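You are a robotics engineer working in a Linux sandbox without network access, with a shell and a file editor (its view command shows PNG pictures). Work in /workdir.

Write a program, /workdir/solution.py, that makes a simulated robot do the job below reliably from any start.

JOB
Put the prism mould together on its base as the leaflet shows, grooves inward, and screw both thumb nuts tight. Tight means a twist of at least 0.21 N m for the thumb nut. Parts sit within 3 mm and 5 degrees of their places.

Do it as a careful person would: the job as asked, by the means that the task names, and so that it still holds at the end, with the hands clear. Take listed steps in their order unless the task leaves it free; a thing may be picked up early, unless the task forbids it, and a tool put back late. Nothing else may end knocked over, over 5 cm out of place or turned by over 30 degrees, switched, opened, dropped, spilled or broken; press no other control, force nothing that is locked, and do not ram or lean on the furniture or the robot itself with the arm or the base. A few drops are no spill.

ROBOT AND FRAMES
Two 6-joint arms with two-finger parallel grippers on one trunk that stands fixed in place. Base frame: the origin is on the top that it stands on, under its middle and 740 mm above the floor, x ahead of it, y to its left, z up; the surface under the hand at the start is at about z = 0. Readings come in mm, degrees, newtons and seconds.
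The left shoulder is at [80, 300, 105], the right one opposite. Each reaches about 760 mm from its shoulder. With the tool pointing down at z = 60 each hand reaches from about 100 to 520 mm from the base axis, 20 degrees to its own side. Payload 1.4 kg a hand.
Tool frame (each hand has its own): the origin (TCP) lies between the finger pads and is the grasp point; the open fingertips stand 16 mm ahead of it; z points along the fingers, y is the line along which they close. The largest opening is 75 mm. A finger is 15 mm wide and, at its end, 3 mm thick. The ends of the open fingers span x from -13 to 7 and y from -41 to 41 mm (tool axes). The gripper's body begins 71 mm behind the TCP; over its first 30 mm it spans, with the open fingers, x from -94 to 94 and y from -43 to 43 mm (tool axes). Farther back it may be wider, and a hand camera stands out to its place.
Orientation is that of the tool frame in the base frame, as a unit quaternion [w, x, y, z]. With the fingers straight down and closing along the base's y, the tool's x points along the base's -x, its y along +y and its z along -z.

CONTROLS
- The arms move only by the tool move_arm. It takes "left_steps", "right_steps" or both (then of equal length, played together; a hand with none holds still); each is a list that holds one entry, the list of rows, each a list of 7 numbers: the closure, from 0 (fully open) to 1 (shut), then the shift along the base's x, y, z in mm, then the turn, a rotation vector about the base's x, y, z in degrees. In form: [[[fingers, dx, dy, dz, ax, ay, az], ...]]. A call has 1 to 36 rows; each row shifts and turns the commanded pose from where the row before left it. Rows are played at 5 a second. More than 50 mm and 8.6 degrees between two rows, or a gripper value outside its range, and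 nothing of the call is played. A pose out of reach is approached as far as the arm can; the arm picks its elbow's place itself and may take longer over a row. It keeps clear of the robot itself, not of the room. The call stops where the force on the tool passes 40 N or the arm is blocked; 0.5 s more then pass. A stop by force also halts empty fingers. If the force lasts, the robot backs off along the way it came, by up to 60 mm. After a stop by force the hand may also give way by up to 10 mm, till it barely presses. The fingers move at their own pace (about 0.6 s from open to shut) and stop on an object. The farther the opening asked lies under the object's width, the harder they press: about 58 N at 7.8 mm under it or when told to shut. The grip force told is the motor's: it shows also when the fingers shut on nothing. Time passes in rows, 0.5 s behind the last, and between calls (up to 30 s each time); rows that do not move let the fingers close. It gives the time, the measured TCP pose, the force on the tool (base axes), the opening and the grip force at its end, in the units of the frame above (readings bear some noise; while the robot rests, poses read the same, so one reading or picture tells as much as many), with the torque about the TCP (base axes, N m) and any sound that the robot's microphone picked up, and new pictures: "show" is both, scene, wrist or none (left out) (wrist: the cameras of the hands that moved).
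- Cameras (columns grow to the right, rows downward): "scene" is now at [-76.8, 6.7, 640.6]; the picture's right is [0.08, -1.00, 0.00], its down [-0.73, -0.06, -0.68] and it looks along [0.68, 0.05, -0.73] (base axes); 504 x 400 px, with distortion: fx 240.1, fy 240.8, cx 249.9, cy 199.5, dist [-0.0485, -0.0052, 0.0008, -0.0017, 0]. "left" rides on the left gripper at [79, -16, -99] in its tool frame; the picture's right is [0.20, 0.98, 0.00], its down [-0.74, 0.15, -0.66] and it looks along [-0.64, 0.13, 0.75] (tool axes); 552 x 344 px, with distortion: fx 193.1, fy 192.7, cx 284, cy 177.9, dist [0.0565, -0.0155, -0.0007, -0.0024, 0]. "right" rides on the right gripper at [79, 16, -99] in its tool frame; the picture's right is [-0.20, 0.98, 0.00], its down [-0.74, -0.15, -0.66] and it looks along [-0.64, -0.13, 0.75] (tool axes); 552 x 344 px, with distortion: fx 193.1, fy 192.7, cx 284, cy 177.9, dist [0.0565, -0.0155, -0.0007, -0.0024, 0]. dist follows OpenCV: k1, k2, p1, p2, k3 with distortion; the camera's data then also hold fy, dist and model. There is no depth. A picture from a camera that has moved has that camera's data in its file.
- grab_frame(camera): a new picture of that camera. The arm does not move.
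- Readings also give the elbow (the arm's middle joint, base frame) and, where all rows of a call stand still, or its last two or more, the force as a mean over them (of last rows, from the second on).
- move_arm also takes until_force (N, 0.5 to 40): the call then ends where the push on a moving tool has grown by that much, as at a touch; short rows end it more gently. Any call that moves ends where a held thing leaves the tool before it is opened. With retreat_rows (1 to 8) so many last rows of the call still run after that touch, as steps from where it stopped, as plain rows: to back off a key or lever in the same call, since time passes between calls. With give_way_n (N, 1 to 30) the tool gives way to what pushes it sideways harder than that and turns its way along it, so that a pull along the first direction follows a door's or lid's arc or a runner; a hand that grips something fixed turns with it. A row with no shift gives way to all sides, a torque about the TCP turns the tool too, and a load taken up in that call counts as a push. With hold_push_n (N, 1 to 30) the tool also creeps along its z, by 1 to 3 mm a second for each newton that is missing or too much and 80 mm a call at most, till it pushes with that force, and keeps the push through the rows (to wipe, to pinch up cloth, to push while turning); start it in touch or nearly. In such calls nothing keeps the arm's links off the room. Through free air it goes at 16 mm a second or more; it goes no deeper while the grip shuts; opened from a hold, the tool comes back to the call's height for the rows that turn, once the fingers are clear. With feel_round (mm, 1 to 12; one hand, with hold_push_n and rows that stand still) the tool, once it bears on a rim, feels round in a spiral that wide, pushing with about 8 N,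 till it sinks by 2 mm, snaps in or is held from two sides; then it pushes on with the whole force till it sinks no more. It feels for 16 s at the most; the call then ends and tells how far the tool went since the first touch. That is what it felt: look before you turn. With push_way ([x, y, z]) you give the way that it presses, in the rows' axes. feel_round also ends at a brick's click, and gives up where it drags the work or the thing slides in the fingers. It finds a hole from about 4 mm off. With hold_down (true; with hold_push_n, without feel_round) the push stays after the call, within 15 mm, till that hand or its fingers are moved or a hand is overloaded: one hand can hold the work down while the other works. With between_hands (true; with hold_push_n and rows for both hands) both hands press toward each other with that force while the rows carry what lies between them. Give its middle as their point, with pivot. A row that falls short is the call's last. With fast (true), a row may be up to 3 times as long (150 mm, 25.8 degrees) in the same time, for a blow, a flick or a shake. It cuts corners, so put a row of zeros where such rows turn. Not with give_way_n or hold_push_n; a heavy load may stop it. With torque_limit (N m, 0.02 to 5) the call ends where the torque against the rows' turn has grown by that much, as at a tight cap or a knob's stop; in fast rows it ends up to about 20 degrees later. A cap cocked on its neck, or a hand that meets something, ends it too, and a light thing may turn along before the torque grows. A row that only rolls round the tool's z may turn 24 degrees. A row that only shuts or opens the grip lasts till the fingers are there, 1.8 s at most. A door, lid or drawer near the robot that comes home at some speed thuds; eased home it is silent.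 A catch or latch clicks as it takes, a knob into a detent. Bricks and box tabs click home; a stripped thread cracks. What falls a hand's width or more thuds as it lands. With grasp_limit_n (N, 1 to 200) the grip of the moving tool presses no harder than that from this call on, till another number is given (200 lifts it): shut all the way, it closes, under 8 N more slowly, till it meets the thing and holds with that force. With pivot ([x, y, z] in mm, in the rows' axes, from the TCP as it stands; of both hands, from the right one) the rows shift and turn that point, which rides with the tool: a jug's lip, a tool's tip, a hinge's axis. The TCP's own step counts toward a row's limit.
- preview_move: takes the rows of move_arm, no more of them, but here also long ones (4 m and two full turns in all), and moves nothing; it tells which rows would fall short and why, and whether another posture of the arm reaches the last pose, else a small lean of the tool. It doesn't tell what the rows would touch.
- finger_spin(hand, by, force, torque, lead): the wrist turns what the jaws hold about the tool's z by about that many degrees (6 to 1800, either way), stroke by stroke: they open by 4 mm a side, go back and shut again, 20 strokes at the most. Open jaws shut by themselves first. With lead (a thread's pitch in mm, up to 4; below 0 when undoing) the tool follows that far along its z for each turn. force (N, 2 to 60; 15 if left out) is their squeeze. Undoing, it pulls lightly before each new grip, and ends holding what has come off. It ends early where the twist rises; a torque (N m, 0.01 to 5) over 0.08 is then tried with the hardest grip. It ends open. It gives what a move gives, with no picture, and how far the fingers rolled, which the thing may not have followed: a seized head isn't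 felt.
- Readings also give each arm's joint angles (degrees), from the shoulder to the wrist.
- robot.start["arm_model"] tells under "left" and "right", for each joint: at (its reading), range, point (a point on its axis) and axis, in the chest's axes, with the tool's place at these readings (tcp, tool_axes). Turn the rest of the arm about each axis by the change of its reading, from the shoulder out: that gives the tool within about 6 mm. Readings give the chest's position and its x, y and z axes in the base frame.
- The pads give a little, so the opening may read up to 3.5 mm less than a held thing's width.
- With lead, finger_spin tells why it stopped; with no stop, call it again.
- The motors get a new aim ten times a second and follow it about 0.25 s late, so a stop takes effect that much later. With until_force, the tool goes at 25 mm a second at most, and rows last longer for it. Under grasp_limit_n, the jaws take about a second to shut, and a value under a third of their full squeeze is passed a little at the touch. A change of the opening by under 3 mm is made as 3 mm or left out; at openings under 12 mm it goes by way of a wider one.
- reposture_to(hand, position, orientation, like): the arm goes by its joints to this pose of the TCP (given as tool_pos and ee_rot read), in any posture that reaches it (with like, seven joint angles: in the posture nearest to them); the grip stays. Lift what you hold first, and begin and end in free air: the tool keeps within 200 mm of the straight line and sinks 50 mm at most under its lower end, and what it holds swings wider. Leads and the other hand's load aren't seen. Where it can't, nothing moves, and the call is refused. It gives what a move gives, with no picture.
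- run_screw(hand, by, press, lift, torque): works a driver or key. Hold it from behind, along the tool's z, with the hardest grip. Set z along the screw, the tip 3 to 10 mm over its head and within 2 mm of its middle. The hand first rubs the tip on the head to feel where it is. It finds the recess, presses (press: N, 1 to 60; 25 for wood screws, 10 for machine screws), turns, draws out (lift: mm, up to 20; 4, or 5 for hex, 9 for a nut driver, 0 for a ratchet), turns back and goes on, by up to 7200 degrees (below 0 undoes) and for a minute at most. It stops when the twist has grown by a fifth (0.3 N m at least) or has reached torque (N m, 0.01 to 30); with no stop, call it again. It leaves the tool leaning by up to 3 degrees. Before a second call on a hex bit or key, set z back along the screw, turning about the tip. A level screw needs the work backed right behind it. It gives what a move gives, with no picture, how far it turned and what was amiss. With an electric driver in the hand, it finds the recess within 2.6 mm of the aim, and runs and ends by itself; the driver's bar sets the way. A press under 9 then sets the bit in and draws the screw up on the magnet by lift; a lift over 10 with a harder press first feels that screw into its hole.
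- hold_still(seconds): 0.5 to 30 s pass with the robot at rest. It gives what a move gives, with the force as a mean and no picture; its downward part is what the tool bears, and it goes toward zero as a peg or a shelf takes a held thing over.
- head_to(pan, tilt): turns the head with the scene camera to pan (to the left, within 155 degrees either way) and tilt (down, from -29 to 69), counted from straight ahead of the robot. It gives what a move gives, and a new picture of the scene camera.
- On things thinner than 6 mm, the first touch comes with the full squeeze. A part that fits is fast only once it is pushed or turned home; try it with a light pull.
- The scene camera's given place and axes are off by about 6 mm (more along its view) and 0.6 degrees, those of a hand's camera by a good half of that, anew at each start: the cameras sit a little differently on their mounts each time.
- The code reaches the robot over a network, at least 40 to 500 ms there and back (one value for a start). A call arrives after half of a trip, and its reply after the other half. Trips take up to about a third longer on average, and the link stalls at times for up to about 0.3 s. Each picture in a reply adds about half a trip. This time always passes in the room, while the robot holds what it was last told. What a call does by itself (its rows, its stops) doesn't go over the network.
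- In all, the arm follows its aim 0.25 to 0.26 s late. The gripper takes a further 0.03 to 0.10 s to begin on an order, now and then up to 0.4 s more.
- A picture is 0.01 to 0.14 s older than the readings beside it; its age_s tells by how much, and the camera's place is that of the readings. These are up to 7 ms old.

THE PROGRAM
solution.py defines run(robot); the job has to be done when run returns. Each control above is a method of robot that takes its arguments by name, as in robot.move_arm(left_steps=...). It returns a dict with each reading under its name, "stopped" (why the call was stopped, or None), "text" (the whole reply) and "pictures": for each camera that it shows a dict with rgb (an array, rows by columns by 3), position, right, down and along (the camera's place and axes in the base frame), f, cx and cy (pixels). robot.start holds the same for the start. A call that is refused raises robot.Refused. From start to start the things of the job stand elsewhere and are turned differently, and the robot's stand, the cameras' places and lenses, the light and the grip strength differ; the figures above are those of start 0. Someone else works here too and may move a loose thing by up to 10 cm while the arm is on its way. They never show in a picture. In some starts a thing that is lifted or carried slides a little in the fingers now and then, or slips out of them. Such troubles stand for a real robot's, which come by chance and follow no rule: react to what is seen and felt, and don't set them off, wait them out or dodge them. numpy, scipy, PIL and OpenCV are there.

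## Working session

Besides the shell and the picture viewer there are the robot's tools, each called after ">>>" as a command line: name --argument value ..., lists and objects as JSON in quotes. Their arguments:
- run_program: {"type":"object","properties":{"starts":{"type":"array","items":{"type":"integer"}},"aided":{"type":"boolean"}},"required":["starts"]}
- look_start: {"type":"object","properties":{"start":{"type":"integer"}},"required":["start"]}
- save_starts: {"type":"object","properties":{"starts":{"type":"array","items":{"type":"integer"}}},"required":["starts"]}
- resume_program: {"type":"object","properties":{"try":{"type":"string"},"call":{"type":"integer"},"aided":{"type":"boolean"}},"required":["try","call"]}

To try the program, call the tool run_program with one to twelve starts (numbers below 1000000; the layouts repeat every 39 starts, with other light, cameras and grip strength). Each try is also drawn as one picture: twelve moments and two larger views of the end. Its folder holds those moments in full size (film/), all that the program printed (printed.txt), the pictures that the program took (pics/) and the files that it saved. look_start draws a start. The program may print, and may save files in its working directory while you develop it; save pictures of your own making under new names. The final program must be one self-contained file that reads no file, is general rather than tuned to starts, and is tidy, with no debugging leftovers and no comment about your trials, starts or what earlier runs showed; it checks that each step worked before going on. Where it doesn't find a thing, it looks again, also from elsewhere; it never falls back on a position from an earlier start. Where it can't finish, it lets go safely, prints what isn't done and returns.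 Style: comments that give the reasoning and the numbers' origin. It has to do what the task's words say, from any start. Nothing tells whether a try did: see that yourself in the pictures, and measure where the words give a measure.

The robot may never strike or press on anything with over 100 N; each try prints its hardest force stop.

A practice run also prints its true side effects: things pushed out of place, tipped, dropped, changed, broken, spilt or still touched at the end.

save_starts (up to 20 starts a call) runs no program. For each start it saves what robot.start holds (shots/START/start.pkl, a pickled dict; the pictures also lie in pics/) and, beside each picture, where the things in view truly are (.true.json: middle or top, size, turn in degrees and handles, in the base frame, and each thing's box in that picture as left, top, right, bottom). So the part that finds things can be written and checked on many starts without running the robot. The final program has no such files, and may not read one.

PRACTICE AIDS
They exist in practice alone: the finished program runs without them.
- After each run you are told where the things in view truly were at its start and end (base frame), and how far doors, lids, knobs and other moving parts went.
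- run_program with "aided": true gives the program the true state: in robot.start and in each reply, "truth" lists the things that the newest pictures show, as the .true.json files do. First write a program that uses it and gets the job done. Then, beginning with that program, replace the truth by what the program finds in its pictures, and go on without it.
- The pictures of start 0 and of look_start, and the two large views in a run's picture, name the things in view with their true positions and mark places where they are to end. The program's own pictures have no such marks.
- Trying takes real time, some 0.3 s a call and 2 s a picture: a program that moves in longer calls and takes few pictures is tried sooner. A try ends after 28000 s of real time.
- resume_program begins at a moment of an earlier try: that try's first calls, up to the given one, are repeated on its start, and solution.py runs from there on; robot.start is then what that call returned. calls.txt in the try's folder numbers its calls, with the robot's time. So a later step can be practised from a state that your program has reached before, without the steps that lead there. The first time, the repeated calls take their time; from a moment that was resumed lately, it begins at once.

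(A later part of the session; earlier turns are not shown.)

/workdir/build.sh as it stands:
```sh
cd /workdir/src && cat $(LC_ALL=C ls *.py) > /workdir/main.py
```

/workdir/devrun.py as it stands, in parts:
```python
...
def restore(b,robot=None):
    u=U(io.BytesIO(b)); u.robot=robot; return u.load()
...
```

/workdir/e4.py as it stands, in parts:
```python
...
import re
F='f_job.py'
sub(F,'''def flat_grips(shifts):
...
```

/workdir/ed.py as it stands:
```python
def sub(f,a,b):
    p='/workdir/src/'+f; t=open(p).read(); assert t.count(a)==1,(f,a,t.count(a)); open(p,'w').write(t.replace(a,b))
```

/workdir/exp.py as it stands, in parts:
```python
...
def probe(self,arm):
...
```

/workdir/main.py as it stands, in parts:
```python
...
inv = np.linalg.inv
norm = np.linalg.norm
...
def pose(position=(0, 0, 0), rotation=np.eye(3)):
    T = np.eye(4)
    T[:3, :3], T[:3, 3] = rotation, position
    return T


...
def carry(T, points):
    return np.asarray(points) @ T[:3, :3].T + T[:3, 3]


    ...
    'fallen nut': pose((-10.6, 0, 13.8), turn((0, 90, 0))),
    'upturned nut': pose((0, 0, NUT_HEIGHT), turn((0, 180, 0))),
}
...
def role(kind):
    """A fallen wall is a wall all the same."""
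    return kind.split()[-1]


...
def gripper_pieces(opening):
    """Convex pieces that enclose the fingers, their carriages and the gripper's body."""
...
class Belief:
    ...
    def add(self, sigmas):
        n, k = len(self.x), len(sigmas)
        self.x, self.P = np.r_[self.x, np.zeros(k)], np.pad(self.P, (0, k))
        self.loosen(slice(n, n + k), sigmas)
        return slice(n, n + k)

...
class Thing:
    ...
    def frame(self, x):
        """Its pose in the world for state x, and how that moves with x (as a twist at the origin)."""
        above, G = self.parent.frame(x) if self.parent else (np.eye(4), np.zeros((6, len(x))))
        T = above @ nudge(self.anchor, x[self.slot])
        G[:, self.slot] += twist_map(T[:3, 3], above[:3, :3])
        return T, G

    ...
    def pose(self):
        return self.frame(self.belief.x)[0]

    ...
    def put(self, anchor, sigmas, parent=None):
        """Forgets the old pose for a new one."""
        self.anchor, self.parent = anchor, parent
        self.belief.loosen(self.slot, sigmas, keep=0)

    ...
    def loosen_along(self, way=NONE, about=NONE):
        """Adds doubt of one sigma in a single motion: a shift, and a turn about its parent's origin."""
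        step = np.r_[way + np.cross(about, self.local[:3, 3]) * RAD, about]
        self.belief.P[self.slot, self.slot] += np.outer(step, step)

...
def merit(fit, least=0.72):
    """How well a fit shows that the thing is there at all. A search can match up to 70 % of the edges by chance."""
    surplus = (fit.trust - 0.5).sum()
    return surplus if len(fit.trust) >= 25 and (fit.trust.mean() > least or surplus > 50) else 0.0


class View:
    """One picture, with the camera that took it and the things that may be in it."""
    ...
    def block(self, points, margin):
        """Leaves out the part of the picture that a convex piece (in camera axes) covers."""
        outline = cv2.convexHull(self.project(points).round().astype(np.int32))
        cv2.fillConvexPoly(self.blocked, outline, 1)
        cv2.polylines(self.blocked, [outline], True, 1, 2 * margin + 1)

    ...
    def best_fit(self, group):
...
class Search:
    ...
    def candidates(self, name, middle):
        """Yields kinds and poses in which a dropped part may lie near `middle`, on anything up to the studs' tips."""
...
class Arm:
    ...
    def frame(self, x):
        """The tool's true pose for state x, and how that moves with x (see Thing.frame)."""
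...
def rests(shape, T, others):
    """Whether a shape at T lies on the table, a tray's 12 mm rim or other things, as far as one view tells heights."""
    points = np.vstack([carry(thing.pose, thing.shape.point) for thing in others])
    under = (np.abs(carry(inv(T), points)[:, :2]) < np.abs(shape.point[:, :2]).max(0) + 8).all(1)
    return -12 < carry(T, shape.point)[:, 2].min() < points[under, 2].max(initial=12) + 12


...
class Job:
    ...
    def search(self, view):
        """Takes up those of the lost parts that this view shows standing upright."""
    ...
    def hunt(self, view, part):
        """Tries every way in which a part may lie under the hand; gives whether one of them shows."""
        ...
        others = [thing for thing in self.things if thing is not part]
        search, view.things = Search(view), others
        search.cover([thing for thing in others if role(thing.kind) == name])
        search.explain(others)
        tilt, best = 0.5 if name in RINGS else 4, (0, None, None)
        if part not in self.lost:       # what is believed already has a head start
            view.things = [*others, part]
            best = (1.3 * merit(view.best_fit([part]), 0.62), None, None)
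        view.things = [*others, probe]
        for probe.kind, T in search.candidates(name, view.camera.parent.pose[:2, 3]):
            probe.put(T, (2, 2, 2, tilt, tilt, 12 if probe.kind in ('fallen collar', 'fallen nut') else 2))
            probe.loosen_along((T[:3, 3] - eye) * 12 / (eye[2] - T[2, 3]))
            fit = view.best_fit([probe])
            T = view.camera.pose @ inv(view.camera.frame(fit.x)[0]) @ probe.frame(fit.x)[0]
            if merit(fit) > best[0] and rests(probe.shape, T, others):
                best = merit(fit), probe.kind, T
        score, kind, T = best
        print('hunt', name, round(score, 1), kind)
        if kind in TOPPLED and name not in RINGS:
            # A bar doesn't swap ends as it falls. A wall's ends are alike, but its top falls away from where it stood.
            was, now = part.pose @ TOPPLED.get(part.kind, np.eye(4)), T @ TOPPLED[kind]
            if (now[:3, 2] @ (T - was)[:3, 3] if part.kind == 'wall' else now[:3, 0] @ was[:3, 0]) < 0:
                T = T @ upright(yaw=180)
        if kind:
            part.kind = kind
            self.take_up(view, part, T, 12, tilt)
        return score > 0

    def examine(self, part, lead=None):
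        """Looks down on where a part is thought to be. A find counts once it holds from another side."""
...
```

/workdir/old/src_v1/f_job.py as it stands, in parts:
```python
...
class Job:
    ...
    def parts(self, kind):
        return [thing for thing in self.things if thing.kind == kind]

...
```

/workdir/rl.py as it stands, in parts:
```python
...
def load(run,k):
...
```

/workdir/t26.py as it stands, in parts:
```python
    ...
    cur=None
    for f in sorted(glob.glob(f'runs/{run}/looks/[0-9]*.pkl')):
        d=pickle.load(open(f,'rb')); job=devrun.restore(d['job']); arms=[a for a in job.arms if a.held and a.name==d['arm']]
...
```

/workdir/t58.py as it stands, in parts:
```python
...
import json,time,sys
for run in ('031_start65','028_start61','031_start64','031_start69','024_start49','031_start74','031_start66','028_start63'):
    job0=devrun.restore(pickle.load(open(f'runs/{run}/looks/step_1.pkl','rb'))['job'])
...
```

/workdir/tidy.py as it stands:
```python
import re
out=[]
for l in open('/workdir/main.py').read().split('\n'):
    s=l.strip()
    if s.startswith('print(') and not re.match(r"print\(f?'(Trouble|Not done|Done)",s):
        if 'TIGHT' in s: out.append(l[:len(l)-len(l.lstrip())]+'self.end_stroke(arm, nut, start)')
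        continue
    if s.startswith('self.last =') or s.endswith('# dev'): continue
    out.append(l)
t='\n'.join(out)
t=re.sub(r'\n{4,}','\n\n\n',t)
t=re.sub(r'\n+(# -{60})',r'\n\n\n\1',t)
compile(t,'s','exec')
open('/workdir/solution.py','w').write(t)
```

```bash
cd /workdir; cat > t61.py <<'E'
import pickle,glob,sys,numpy as np,cv2
import devrun,main
from main import *
from builtins import print
main.print=lambda *a:None
def test(f,label):
    d=pickle.load(open(f,'rb')); job=devrun.restore(d['job'])
    if not d['arm']: return
    arm=getattr(job,d['arm'])
    if arm.held: return
    for part in job.things:
        if role(part.kind)=='nut' and part.parent is None and norm((part.pose-arm.pose)[:2,3])<90:
            rgb=cv2.imdecode(d['rgb'],1)
            view=View(dict(rgb=rgb,f=d['focal'][0],fy=d['focal'][1],cx=d['centre'][0]+.5,cy=d['centre'][1]+.5,dist=d['dist']),arm.camera,job.things)
            for piece in gripper_pieces(arm.opening): view.block(carry(inv(arm.camera.local),piece),3)
            believed=merit(view.best_fit([part]),0.62)
            others=[t for t in job.things if t is not part]; view.things=[*others,job.probe]; eye=view.camera.pose[:3,3]; out=[]
            for kind in ('nut','upturned nut'):
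                best=(0,0,0)
                for dz in (0,5):
                    T=part.pose.copy(); T[:3,3]+=(T[:3,3]-eye)*-dz/(eye[2]-T[2,3])
                    job.probe.kind=kind; job.probe.put(T,(2,2,2,.5,.5,2)); job.probe.loosen_along((T[:3,3]-eye)*12/(eye[2]-T[2,3]))
                    fit=view.best_fit([job.probe]); best=max(best,(round(float((fit.trust-.5).sum()),1),len(fit.trust),round(float(fit.trust.mean()),2)))
                out.append(best)
            print(label,f[5:],'z%3.0f'%arm.pose[2,3],part.kind,round(believed,1),out)
for n in range(2,24): 
    try: test('runs/041_start175/looks/%03d.pkl'%n,'UPTURNED')
    except FileNotFoundError: pass
for f in sorted(glob.glob('runs/026_start14/looks/hunt[35].pkl')): test(f,'UPTURNED')
for run in ('031_start65','031_start73','031_start97','033_start84','033_start80','033_start77'):
    for f in sorted(glob.glob(f'runs/{run}/looks/[0-9]*.pkl'))[70:]: 
        try: test(f,'upright?')
        except Exception as e: print(f,e); break
E
timeout 400 python t61.py
```

```text
UPTURNED 041_start175/looks/002.pkl z134 nut 16.5 [(17.1, 52, 0.83), (19.1, 94, 0.7)]
UPTURNED 041_start175/looks/003.pkl z 68 nut 13.4 [(13.5, 57, 0.74), (22.5, 97, 0.73)]
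UPTURNED 041_start175/looks/004.pkl z 46 nut 14.5 [(14.2, 60, 0.74), (23.3, 103, 0.73)]
UPTURNED 041_start175/looks/005.pkl z 22 nut 15.3 [(14.6, 57, 0.76), (21.2, 93, 0.73)]
UPTURNED 041_start175/looks/008.pkl z131 nut 16.4 [(16.6, 52, 0.82), (18.7, 91, 0.71)]
UPTURNED 041_start175/looks/009.pkl z 66 nut 16.3 [(15.7, 56, 0.78), (27.4, 99, 0.78)]
UPTURNED 041_start175/looks/010.pkl z 39 nut 15.0 [(14.9, 63, 0.74), (28.1, 104, 0.77)]
UPTURNED 041_start175/looks/011.pkl z 26 nut 14.0 [(3.9, 63, 0.56), (27.5, 109, 0.75)]
UPTURNED 041_start175/looks/014.pkl z132 nut 17.0 [(17.2, 52, 0.83), (22.5, 94, 0.74)]
UPTURNED 041_start175/looks/015.pkl z134 upturned nut 20.9 [(13.3, 46, 0.79), (21.2, 79, 0.77)]
UPTURNED 041_start175/looks/016.pkl z 72 upturned nut 23.6 [(16.7, 42, 0.9), (23.5, 100, 0.73)]
UPTURNED 041_start175/looks/017.pkl z 46 upturned nut 25.5 [(18.0, 47, 0.88), (24.4, 109, 0.72)]
UPTURNED 041_start175/looks/018.pkl z 28 upturned nut 26.0 [(19.4, 54, 0.86), (27.9, 116, 0.74)]
UPTURNED 041_start175/looks/023.pkl z136 fallen nut 9.6 [(4.0, 39, 0.6), (13.3, 92, 0.65)]
UPTURNED 026_start14/looks/hunt3.pkl z133 upturned nut 13.8 [(12.1, 47, 0.76), (15.9, 77, 0.71)]
UPTURNED 026_start14/looks/hunt3.pkl z133 nut 16.0 [(17.3, 55, 0.81), (6.9, 91, 0.58)]
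upright? 031_start65/looks/071.pkl z 82 nut 29.0 [(29.5, 74, 0.9), (18.8, 119, 0.66)]
upright? 031_start65/looks/072.pkl z 52 nut 29.1 [(29.5, 74, 0.9), (21.2, 121, 0.67)]
upright? 031_start65/looks/105.pkl z 82 nut 20.6 [(21.1, 63, 0.84), (3.7, 97, 0.54)]
upright? 031_start65/looks/106.pkl z 50 nut 25.6 [(26.1, 70, 0.87), (5.8, 109, 0.55)]
upright? 031_start65/looks/107.pkl z 24 nut 29.5 [(29.7, 75, 0.9), (17.8, 123, 0.64)]
upright? 031_start65/looks/119.pkl z 72 nut 19.4 [(20.7, 54, 0.88), (1.9, 90, 0.52)]
upright? 031_start65/looks/119.pkl z 72 nut 20.3 [(20.3, 57, 0.86), (4.3, 89, 0.55)]
upright? 031_start65/looks/120.pkl z 42 nut 22.7 [(22.7, 57, 0.9), (3.5, 99, 0.54)]
upright? 031_start65/looks/120.pkl z 42 nut 23.5 [(23.9, 62, 0.89), (6.5, 102, 0.56)]
upright? 031_start65/looks/121.pkl z 24 nut 24.5 [(25.4, 64, 0.9), (5.4, 106, 0.55)]
upright? 031_start65/looks/121.pkl z 24 nut 26.3 [(26.8, 67, 0.9), (14.3, 108, 0.63)]
upright? 031_start65/looks/139.pkl z 71 nut 19.9 [(20.1, 53, 0.88), (3.1, 92, 0.53)]
upright? 031_start65/looks/140.pkl z 42 nut 22.7 [(22.8, 57, 0.9), (1.5, 101, 0.51)]
upright? 031_start65/looks/141.pkl z 23 nut 25.1 [(25.5, 64, 0.9), (9.9, 107, 0.59)]
upright? 031_start65/looks/144.pkl z 68 nut 16.7 [(18.4, 56, 0.83), (12.1, 94, 0.63)]
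upright? 031_start65/looks/145.pkl z 38 nut 19.7 [(20.6, 61, 0.84), (11.5, 103, 0.61)]
upright? 031_start65/looks/146.pkl z 36 nut 20.4 [(20.8, 62, 0.84), (12.8, 104, 0.62)]
upright? 031_start65/looks/148.pkl z133 nut 18.5 [(21.5, 61, 0.85), (8.6, 107, 0.58)]
upright? 031_start65/looks/149.pkl z133 nut 0.0 [(14.4, 48, 0.8), (2.1, 86, 0.52)]
upright? 031_start65/looks/150.pkl z 65 nut 19.9 [(20.8, 54, 0.88), (14.7, 86, 0.67)]
upright? 031_start65/looks/151.pkl z 35 nut 16.3 [(16.6, 51, 0.82), (14.2, 85, 0.67)]
upright? 031_start65/looks/152.pkl z 34 nut 15.7 [(16.9, 52, 0.82), (12.3, 79, 0.66)]
upright? 031_start65/looks/154.pkl z130 nut 18.7 [(21.8, 62, 0.85), (7.0, 108, 0.57)]
upright? 031_start65/looks/155.pkl z137 nut 13.5 [(14.2, 45, 0.81), (0.3, 85, 0.5)]
upright? 031_start65/looks/156.pkl z 75 nut 0.0 [(0, 0, 0), (0, 0, 0)]
upright? 031_start65/looks/158.pkl z132 nut 19.8 [(22.3, 62, 0.86), (8.0, 107, 0.57)]
upright? 031_start65/looks/159.pkl z136 nut 12.9 [(12.9, 44, 0.79), (5.4, 68, 0.58)]
upright? 031_start65/looks/160.pkl z 72 nut 17.1 [(17.2, 54, 0.82), (15.9, 94, 0.67)]
upright? 031_start65/looks/161.pkl z 63 nut 18.2 [(19.1, 55, 0.85), (7.9, 106, 0.57)]
upright? 031_start65/looks/162.pkl z 62 nut 16.5 [(17.3, 55, 0.81), (5.3, 95, 0.56)]
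upright? 031_start65/looks/164.pkl z132 nut 19.9 [(21.3, 60, 0.85), (7.7, 107, 0.57)]
upright? 031_start65/looks/165.pkl z130 nut 14.6 [(15.7, 46, 0.84), (1.9, 75, 0.53)]
upright? 031_start65/looks/166.pkl z 70 nut 20.3 [(20.4, 55, 0.87), (4.2, 92, 0.55)]
upright? 031_start65/looks/167.pkl z 42 nut 20.5 [(20.5, 57, 0.86), (12.3, 100, 0.62)]
upright? 031_start65/looks/168.pkl z 26 nut 19.5 [(20.9, 63, 0.83), (6.6, 105, 0.56)]
upright? 031_start65/looks/171.pkl z 68 nut 18.7 [(19.7, 56, 0.85), (13.4, 93, 0.64)]
upright? 031_start65/looks/172.pkl z 38 nut 22.0 [(22.5, 62, 0.86), (22.2, 105, 0.71)]
upright? 031_start65/looks/173.pkl z 20 nut 22.4 [(22.9, 67, 0.84), (16.9, 114, 0.65)]
upright? 031_start73/looks/070.pkl z 81 nut 21.2 [(21.9, 59, 0.87), (7.3, 92, 0.58)]
upright? 031_start73/looks/071.pkl z 49 nut 24.0 [(25.7, 64, 0.9), (7.7, 101, 0.58)]
upright? 031_start73/looks/072.pkl z 25 nut 28.7 [(28.8, 72, 0.9), (23.7, 118, 0.7)]
upright? 031_start73/looks/083.pkl z 70 nut 20.2 [(21.1, 55, 0.88), (0, 0, 0)]
upright? 031_start73/looks/083.pkl z 70 nut 14.8 [(16.5, 41, 0.9), (4.2, 57, 0.57)]
upright? 031_start73/looks/084.pkl z 41 nut 24.7 [(25.1, 63, 0.9), (8.5, 103, 0.58)]
upright? 031_start73/looks/084.pkl z 41 nut 23.6 [(23.7, 59, 0.9), (10.7, 95, 0.61)]
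upright? 031_start73/looks/085.pkl z 23 nut 25.4 [(25.5, 66, 0.89), (10.8, 109, 0.6)]
upright? 031_start73/looks/085.pkl z 23 nut 23.2 [(23.2, 58, 0.9), (14.7, 102, 0.64)]
upright? 031_start73/looks/102.pkl z 72 nut 0.0 [(0, 0, 0), (0, 0, 0)]
upright? 031_start73/looks/105.pkl z135 nut 16.5 [(16.6, 46, 0.86), (0, 0, 0)]
upright? 031_start73/looks/106.pkl z 73 nut 22.0 [(22.1, 55, 0.9), (17.7, 102, 0.67)]
upright? 031_start73/looks/107.pkl z 43 nut 23.2 [(23.3, 58, 0.9), (19.5, 98, 0.7)]
upright? 031_start73/looks/108.pkl z 23 nut 21.7 [(21.8, 54, 0.9), (14.4, 91, 0.66)]
upright? 031_start73/looks/111.pkl z 69 nut 19.3 [(19.9, 57, 0.85), (7.4, 91, 0.58)]
upright? 031_start73/looks/112.pkl z 39 nut 21.6 [(22.4, 63, 0.86), (12.1, 103, 0.62)]
upright? 031_start73/looks/113.pkl z 18 nut 22.9 [(23.5, 68, 0.85), (5.8, 114, 0.55)]
upright? 031_start97/looks/097.pkl z 69 nut 0.0 [(0, 0, 0), (0, 0, 0)]
upright? 031_start97/looks/100.pkl z133 nut 13.0 [(13.9, 47, 0.8), (0, 0, 0)]
upright? 031_start97/looks/101.pkl z 71 nut 19.2 [(20.1, 55, 0.87), (0.7, 93, 0.51)]
upright? 031_start97/looks/102.pkl z 41 nut 23.3 [(23.7, 60, 0.9), (2.8, 101, 0.53)]
upright? 031_start97/looks/103.pkl z 23 nut 25.3 [(25.3, 65, 0.89), (6.8, 109, 0.56)]
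upright? 031_start97/looks/120.pkl z 72 nut 17.5 [(17.6, 54, 0.83), (5.7, 90, 0.56)]
upright? 031_start97/looks/123.pkl z136 nut 18.4 [(19.8, 54, 0.87), (6.8, 101, 0.57)]
upright? 031_start97/looks/124.pkl z 66 nut 13.2 [(13.0, 51, 0.75), (0, 0, 0)]
upright? 031_start97/looks/125.pkl z 37 nut 15.6 [(16.7, 61, 0.77), (5.3, 101, 0.55)]
upright? 031_start97/looks/126.pkl z 20 nut 20.5 [(20.5, 68, 0.8), (7.3, 108, 0.57)]
upright? 031_start97/looks/129.pkl z 67 nut 17.2 [(17.9, 53, 0.84), (12.5, 91, 0.64)]
upright? 031_start97/looks/130.pkl z 39 nut 21.2 [(21.5, 58, 0.87), (11.7, 97, 0.62)]
upright? 031_start97/looks/131.pkl z 19 nut 21.9 [(22.2, 61, 0.86), (12.7, 105, 0.62)]
upright? 033_start84/looks/073.pkl z 80 nut 19.0 [(19.1, 61, 0.81), (0.6, 96, 0.51)]
upright? 033_start84/looks/074.pkl z 51 nut 24.0 [(24.5, 68, 0.86), (4.5, 114, 0.54)]
upright? 033_start84/looks/075.pkl z 23 nut 27.3 [(27.7, 72, 0.88), (15.9, 121, 0.63)]
upright? 033_start84/looks/087.pkl z 69 nut 0.0 [(0, 0, 0), (0, 0, 0)]
upright? 033_start84/looks/087.pkl z 69 nut 19.9 [(20.0, 59, 0.84), (1.9, 96, 0.52)]
upright? 033_start84/looks/090.pkl z133 nut 9.9 [(10.6, 46, 0.73), (0, 0, 0)]
upright? 033_start84/looks/090.pkl z133 nut 22.0 [(21.4, 60, 0.86), (5.1, 111, 0.55)]
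upright? 033_start84/looks/091.pkl z 70 nut 17.8 [(18.2, 58, 0.81), (0, 0, 0)]
upright? 033_start84/looks/091.pkl z 70 nut 18.2 [(19.3, 69, 0.78), (5.9, 125, 0.55)]
upright? 033_start84/looks/092.pkl z 43 nut 22.6 [(22.9, 64, 0.86), (0.5, 104, 0.5)]
upright? 033_start84/looks/092.pkl z 43 nut 18.6 [(19.9, 71, 0.78), (0.4, 126, 0.5)]
upright? 033_start84/looks/093.pkl z 24 nut 25.4 [(25.5, 69, 0.87), (7.6, 113, 0.57)]
upright? 033_start84/looks/093.pkl z 24 nut 22.8 [(23.4, 73, 0.82), (0.1, 123, 0.5)]
upright? 033_start84/looks/114.pkl z 70 nut 17.2 [(17.4, 59, 0.8), (0, 0, 0)]
upright? 033_start84/looks/115.pkl z 41 nut 22.9 [(23.3, 65, 0.86), (5.9, 107, 0.55)]
upright? 033_start84/looks/116.pkl z 23 nut 26.5 [(26.7, 69, 0.89), (6.4, 114, 0.56)]
upright? 033_start84/looks/119.pkl z 66 nut 17.2 [(17.3, 56, 0.81), (4.5, 95, 0.55)]
upright? 033_start84/looks/120.pkl z 39 nut 22.3 [(22.4, 62, 0.86), (4.6, 106, 0.54)]
upright? 033_start84/looks/121.pkl z 20 nut 22.9 [(23.0, 66, 0.85), (3.7, 112, 0.53)]
upright? 033_start80/looks/078.pkl z 66 nut 15.5 [(15.5, 40, 0.89), (11.3, 67, 0.67)]
upright? 033_start80/looks/079.pkl z 49 nut 0.0 [(2.8, 7, 0.9), (4.2, 11, 0.88)]
upright? 033_start80/looks/080.pkl z 23 nut 0.0 [(2.7, 7, 0.89), (4.4, 11, 0.9)]
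upright? 033_start80/looks/086.pkl z 71 nut 20.1 [(20.2, 55, 0.87), (1.9, 93, 0.52)]
upright? 033_start80/looks/086.pkl z 71 nut 18.7 [(18.3, 50, 0.87), (1.9, 85, 0.52)]
upright? 033_start80/looks/087.pkl z 43 nut 23.4 [(23.9, 60, 0.9), (4.8, 101, 0.55)]
upright? 033_start80/looks/087.pkl z 43 nut 23.1 [(23.6, 61, 0.89), (5.1, 96, 0.55)]
upright? 033_start80/looks/088.pkl z 24 nut 24.5 [(24.7, 65, 0.88), (3.6, 106, 0.53)]
upright? 033_start80/looks/088.pkl z 24 nut 24.7 [(24.8, 62, 0.9), (13.4, 107, 0.63)]
upright? 033_start80/looks/106.pkl z 72 nut 20.2 [(20.2, 55, 0.87), (2.9, 94, 0.53)]
upright? 033_start80/looks/107.pkl z 42 nut 23.3 [(23.7, 60, 0.9), (2.9, 101, 0.53)]
upright? 033_start80/looks/108.pkl z 24 nut 25.8 [(25.8, 65, 0.9), (5.2, 108, 0.55)]
upright? 033_start80/looks/111.pkl z 68 nut 16.8 [(17.2, 55, 0.81), (5.7, 93, 0.56)]
upright? 033_start80/looks/112.pkl z 39 nut 21.3 [(21.7, 61, 0.86), (8.5, 101, 0.58)]
upright? 033_start80/looks/113.pkl z 20 nut 22.2 [(22.4, 65, 0.85), (6.3, 109, 0.56)]
upright? 033_start77/looks/073.pkl z 78 nut 19.8 [(20.9, 61, 0.84), (5.3, 99, 0.55)]
upright? 033_start77/looks/074.pkl z 52 nut 25.3 [(25.5, 66, 0.89), (12.6, 109, 0.62)]
upright? 033_start77/looks/075.pkl z 23 nut 25.8 [(26.2, 69, 0.88), (19.3, 122, 0.66)]
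upright? 033_start77/looks/087.pkl z 72 nut 18.7 [(19.1, 57, 0.84), (1.4, 93, 0.52)]
upright? 033_start77/looks/087.pkl z 72 nut 18.5 [(19.0, 57, 0.83), (6.1, 92, 0.57)]
upright? 033_start77/looks/088.pkl z 41 nut 22.9 [(23.1, 63, 0.87), (9.9, 103, 0.6)]
upright? 033_start77/looks/088.pkl z 41 nut 22.9 [(23.9, 62, 0.89), (10.3, 102, 0.6)]
upright? 033_start77/looks/089.pkl z 23 nut 23.4 [(24.4, 67, 0.86), (9.8, 109, 0.59)]
upright? 033_start77/looks/089.pkl z 23 nut 23.8 [(24.2, 63, 0.88), (21.4, 109, 0.7)]
upright? 033_start77/looks/107.pkl z 72 nut 18.0 [(18.9, 57, 0.83), (4.3, 95, 0.54)]
upright? 033_start77/looks/108.pkl z 41 nut 22.0 [(23.0, 63, 0.87), (8.6, 105, 0.58)]
upright? 033_start77/looks/109.pkl z 24 nut 26.0 [(26.1, 67, 0.89), (15.3, 111, 0.64)]
upright? 033_start77/looks/112.pkl z 67 nut 18.5 [(18.7, 54, 0.85), (8.2, 90, 0.59)]
upright? 033_start77/looks/113.pkl z 38 nut 21.6 [(21.7, 59, 0.87), (11.9, 102, 0.62)]
upright? 033_start77/looks/114.pkl z 21 nut 22.4 [(22.5, 63, 0.86), (7.3, 108, 0.57)]/workdir/t61.py:23: RuntimeWarning: Mean of empty slice.
  fit=view.best_fit([job.probe]); best=max(best,(round(float((fit.trust-.5).sum()),1),len(fit.trust),round(float(fit.trust.mean()),2)))
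numpy/_core/_methods.py:144: RuntimeWarning: invalid value encountered in scalar divide
  ret = ret.dtype.type(ret / rcount)
```

```bash
cd /workdir; python - <<'E'
from ed import sub
sub('f_job.py',"""        view.things = [*others, probe]
        for probe.kind, T in search.candidates(name, view.camera.parent.pose[:2, 3]):
            probe.put(T, (2, 2, 2, tilt, tilt, 12 if probe.kind in ('fallen collar', 'fallen nut') else 2))
            probe.loosen_along((T[:3, 3] - eye) * 12 / (eye[2] - T[2, 3]))
            fit = view.best_fit([probe])
            T = view.camera.pose @ inv(view.camera.frame(fit.x)[0]) @ probe.frame(fit.x)[0]
            if merit(fit) > best[0] and rests(probe.shape, T, others):
                best = merit(fit), probe.kind, T
        score, kind, T = best
""","""        view.things = [*others, probe]

        def fitted(kind, T):
            probe.kind = kind
            probe.put(T, (2, 2, 2, tilt, tilt, 12 if kind in ('fallen collar', 'fallen nut') else 2))
            probe.loosen_along((T[:3, 3] - eye) * 12 / (eye[2] - T[2, 3]))
            fit = view.best_fit([probe])
            return fit, view.camera.pose @ inv(view.camera.frame(fit.x)[0]) @ probe.frame(fit.x)[0]

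        for kind, T in search.candidates(name, view.camera.parent.pose[:2, 3]):
            fit, T = fitted(kind, T)
            if merit(fit) > best[0] and rests(probe.shape, T, others):
                best = merit(fit), kind, T
        score, kind, T = best
        if score and (kind or part.kind) == 'nut':
            # An upturned nut passes for an upright one. The other way round, it gets less than half the merit.
            fit, upturned = fitted('upturned nut', T if kind else part.pose)
            print('  upturned?', merit(fit, 0), score)
            if merit(fit, 0.62) > 0.65 * score:
                kind, T = probe.kind, upturned
""")
E
sh build.sh
cat > t62.py <<'E'
import pickle,glob,sys,numpy as np,cv2
import devrun,main
from main import *
from builtins import print
OUT=[]
main.print=lambda *a:OUT.append(' '.join(str(round(x,1)) if isinstance(x,float) else str(x) for x in a)) if a[0] in ('  upturned?','hunt') else None
def test(f,label):
    for lost in (False,True):
        d=pickle.load(open(f,'rb')); job=devrun.restore(d['job']); arm=getattr(job,d['arm'])
        part=job.parts[d['part']] if 'part' in d else min((p for p in job.parts if role(p.kind)=='nut' and p.parent is None),key=lambda p:norm((p.pose-arm.pose)[:2,3]))
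        if role(part.kind)!='nut': return
        if lost: job.lost.add(part)
        was=part.kind
        view=View(dict(rgb=cv2.imdecode(d['rgb'],1),f=d['focal'][0],fy=d['focal'][1],cx=d['centre'][0]+.5,cy=d['centre'][1]+.5,dist=d['dist']),arm.camera,job.things)
        for piece in gripper_pieces(arm.opening): view.block(carry(inv(arm.camera.local),piece),3)
        OUT.clear(); r=job.hunt(view,part)
        print(label,f[5:],'lost' if lost else was,'->',r and part.kind,part.pose[:3,3].round(),OUT,flush=True)
if sys.argv[1]=='a':
    for n in (2,8,14,15): test('runs/041_start175/looks/%03d.pkl'%n,'UPTURNED')
    for n in (2,3,5): test('runs/026_start14/looks/hunt%d.pkl'%n,'UPTURNED')
    for f in ('026_start18/looks/hunt4','027_start33/looks/hunt9','028_start36/looks/hunt8'): test(f'runs/{f}.pkl','fallen')
else:
    for f in ('028_start58/looks/hunt1','028_start62/looks/hunt2','031_start97/looks/100','031_start97/looks/123','033_start84/looks/090','031_start73/looks/105',*('031_start65/looks/%d'%n for n in (148,149,155,159,165))): test(f'runs/{f}.pkl','upright')
E
(timeout 280 python t62.py a > /tmp/a.txt 2>&1 &  timeout 280 python t62.py b > /tmp/b.txt 2>&1; wait); cat /tmp/a.txt /tmp/b.txt | cut -c1-200
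```

```text
UPTURNED 041_start175/looks/002.pkl nut -> upturned nut [ 191. -329.   -1.] ['  upturned? 18.7 21.4', 'hunt nut 21.4 upturned nut']
UPTURNED 041_start175/looks/002.pkl lost -> upturned nut [ 191. -329.   -1.] ['  upturned? 18.8 17.0', 'hunt nut 17.0 upturned nut']
UPTURNED 041_start175/looks/008.pkl nut -> upturned nut [ 192. -332.    5.] ['  upturned? 18.7 21.3', 'hunt nut 21.3 upturned nut']
UPTURNED 041_start175/looks/008.pkl lost -> upturned nut [ 192. -332.    5.] ['  upturned? 18.7 16.6', 'hunt nut 16.6 upturned nut']
UPTURNED 041_start175/looks/014.pkl nut -> upturned nut [ 192. -331.    6.] ['hunt nut 22.5 upturned nut']
UPTURNED 041_start175/looks/014.pkl lost -> upturned nut [ 192. -331.    6.] ['hunt nut 22.5 upturned nut']
UPTURNED 041_start175/looks/015.pkl upturned nut -> upturned nut [ 192. -331.    6.] ['hunt nut 27.2 None']
UPTURNED 041_start175/looks/015.pkl lost -> False [ 192. -331.    6.] ['hunt nut 0 None']
UPTURNED 026_start14/looks/hunt2.pkl nut -> upturned nut [ 305. -257.    4.] ['hunt nut 12.7 upturned nut']
UPTURNED 026_start14/looks/hunt2.pkl lost -> upturned nut [ 305. -257.    4.] ['hunt nut 12.7 upturned nut']
upright 028_start58/looks/hunt1.pkl nut -> nut [ 170. -352.   -0.] ['  upturned? 15.1 24.2', 'hunt nut 24.2 None']
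upright 028_start58/looks/hunt1.pkl lost -> upturned nut [ 170. -351.   10.] ['  upturned? 18.3 20.1', 'hunt nut 20.1 upturned nut']
upright 028_start62/looks/hunt2.pkl nut -> nut [152.  -4.  -0.] ['  upturned? 0.8 17.8', 'hunt nut 17.8 None']
upright 028_start62/looks/hunt2.pkl lost -> nut [152.  -4.  -1.] ['  upturned? 3.2 13.9', 'hunt nut 13.9 nut']
upright 031_start97/looks/100.pkl nut -> nut [ 354. -368.    4.] ['  upturned? -1.9 16.9', 'hunt nut 16.9 None']
upright 031_start97/looks/100.pkl lost -> nut [ 352. -368.    3.] ['  upturned? -1.9 13.5', 'hunt nut 13.5 nut']
upright 031_start97/looks/123.pkl nut -> nut [ 169. -353.   -0.] ['  upturned? 6.7 24.0', 'hunt nut 24.0 None']
upright 031_start97/looks/123.pkl lost -> nut [ 168. -353.   -2.] ['  upturned? 8.0 19.8', 'hunt nut 19.8 nut']
upright 033_start84/looks/090.pkl nut -> nut [ 349. -381.    4.] ['  upturned? -1.8 12.9', 'hunt nut 12.9 None']
```

```bash
cd /workdir; python - <<'E'
from ed import sub
sub('f_job.py',"""            # An upturned nut passes for an upright one. The other way round, it gets less than half the merit.
            fit, upturned = fitted('upturned nut', T if kind else part.pose)
            print('  upturned?', merit(fit, 0), score)
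            if merit(fit, 0.62) > 0.65 * score:
                kind, T = probe.kind, upturned
""","""            # An upturned nut also passes for an upright one, so the two are compared on equal terms.
            (plain, _), (fit, upturned) = (fitted(way, T if kind else part.pose) for way in ('nut', 'upturned nut'))
            print('  upturned?', merit(fit, 0), merit(plain, 0))
            if merit(fit, 0.62) > merit(plain, 0):
                kind, T = 'upturned nut', upturned
""")
E
sh build.sh
sed -e 's/for lost in (False,True)/for lost in (False,)/' -e 's/^OUT=\[\]/OUT=[]; Search.candidates=lambda *a:[]/' t62.py > t63.py
export OMP_NUM_THREADS=1 OPENBLAS_NUM_THREADS=1; (timeout 100 python t63.py a > /tmp/a.txt 2>&1 &  timeout 100 python t63.py b > /tmp/b.txt 2>&1; wait); cat /tmp/a.txt /tmp/b.txt | cut -c1-200; python tidy.py; cp solution.py old/solution_final3.py; diff old/solution_final2.py solution.py; python -c "import solution"; python -m pyflakes solution.py 2>&1 | head
```

```text
UPTURNED 041_start175/looks/002.pkl nut -> upturned nut [ 191. -329.   -1.] ['  upturned? 18.7 17.1', 'hunt nut 21.4 upturned nut']
UPTURNED 041_start175/looks/008.pkl nut -> upturned nut [ 192. -332.    5.] ['  upturned? 18.7 16.6', 'hunt nut 21.3 upturned nut']
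UPTURNED 041_start175/looks/014.pkl nut -> upturned nut [ 192. -332.    6.] ['  upturned? 22.5 17.2', 'hunt nut 22.2 upturned nut']
UPTURNED 041_start175/looks/015.pkl upturned nut -> upturned nut [ 192. -331.    6.] ['hunt nut 27.2 None']
UPTURNED 026_start14/looks/hunt2.pkl nut -> False [ 250. -245.   55.] ['hunt nut 0 None']
UPTURNED 026_start14/looks/hunt3.pkl upturned nut -> upturned nut [ 305. -256.    4.] ['hunt nut 17.7 None']
UPTURNED 026_start14/looks/hunt5.pkl upturned nut -> False [ 304. -256.    4.] ['hunt nut 0 None']
fallen 026_start18/looks/hunt4.pkl nut -> False [ 240. -200.   51.] ['hunt nut 0 None']
fallen 027_start33/looks/hunt9.pkl nut -> False [356. -65. 133.] ['hunt nut 0 None']
fallen 028_start36/looks/hunt8.pkl fallen nut -> fallen nut [ 299. -346.   -5.] ['hunt nut 21.4 None']
upright 028_start58/looks/hunt1.pkl nut -> nut [ 170. -352.   -0.] ['  upturned? 15.1 19.9', 'hunt nut 24.2 None']
upright 028_start62/looks/hunt2.pkl nut -> nut [152.  -4.  -0.] ['  upturned? 0.8 13.0', 'hunt nut 17.8 None']
upright 031_start97/looks/100.pkl nut -> nut [ 354. -368.    4.] ['  upturned? -1.9 13.9', 'hunt nut 16.9 None']
upright 031_start97/looks/123.pkl nut -> nut [ 169. -353.   -0.] ['  upturned? 6.7 19.7', 'hunt nut 24.0 None']
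upright 033_start84/looks/090.pkl nut -> nut [ 349. -381.    4.] ['  upturned? -1.8 10.6', 'hunt nut 12.9 None']
upright 031_start73/looks/105.pkl nut -> nut [ 349. -387.    4.] ['  upturned? -2.2 16.6', 'hunt nut 21.4 None']
upright 031_start65/looks/148.pkl nut -> nut [135.   4.   4.] ['  upturned? 8.0 21.5', 'hunt nut 24.0 None']
upright 031_start65/looks/149.pkl nut -> False [136.   5.   4.] ['hunt nut 0.0 None']
upright 031_start65/looks/155.pkl nut -> nut [136.   4.   4.] ['  upturned? 3.6 12.5', 'hunt nut 15.1 None']
upright 031_start65/looks/159.pkl nut -> nut [136.   4.   4.] ['  upturned? 5.2 10.5', 'hunt nut 13.2 None']
upright 031_start65/looks/165.pkl nut -> nut [135.   5.   4.] ['  upturned? 3.6 11.8', 'hunt nut 16.5 None']
1269a1270
>         self.snags = []                         # the tool poses at which the fingers did not get hold of a part
1358,1359c1359,1362
<         for probe.kind, T in search.candidates(name, view.camera.parent.pose[:2, 3]):
<             probe.put(T, (2, 2, 2, tilt, tilt, 12 if probe.kind in ('fallen collar', 'fallen nut') else 2))
---
> 
>         def fitted(kind, T):
>             probe.kind = kind
>             probe.put(T, (2, 2, 2, tilt, tilt, 12 if kind in ('fallen collar', 'fallen nut') else 2))
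1362c1365,1368
<             T = view.camera.pose @ inv(view.camera.frame(fit.x)[0]) @ probe.frame(fit.x)[0]
---
>             return fit, view.camera.pose @ inv(view.camera.frame(fit.x)[0]) @ probe.frame(fit.x)[0]
> 
>         for kind, T in search.candidates(name, view.camera.parent.pose[:2, 3]):
>             fit, T = fitted(kind, T)
1364c1370
<                 best = merit(fit), probe.kind, T
---
>                 best = merit(fit), kind, T
1365a1372,1376
>         if score and (kind or part.kind) == 'nut':
>             # An upturned nut also passes for an upright one, so the two are compared on equal terms.
>             (plain, _), (fit, upturned) = (fitted(way, T if kind else part.pose) for way in ('nut', 'upturned nut'))
>             if merit(fit, 0.62) > merit(plain, 0):
>                 kind, T = 'upturned nut', upturned
1503a1515,1518
>         # Where the fingers have failed, one may have come down on a tray's rim, so another line of closing is preferred.
>         lines = np.array([[(part.pose @ upright(yaw=yaw) @ hold)[:3, 1] for yaw in how.turns] for hold in holds])
>         alike = sum((lines @ T[:3, 1]) ** 4 for T in self.snags if norm((T - part.pose)[:2, 3]) < 40)
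>         costs[0] += 10 * (alike - np.min(alike))
1548a1564
>         self.snags.append(arm.pose)
1552c1568
<         self.failures.pop()
---
>         del self.failures[-1], self.snags[-1]
python3.13: No module named pyflakes
```

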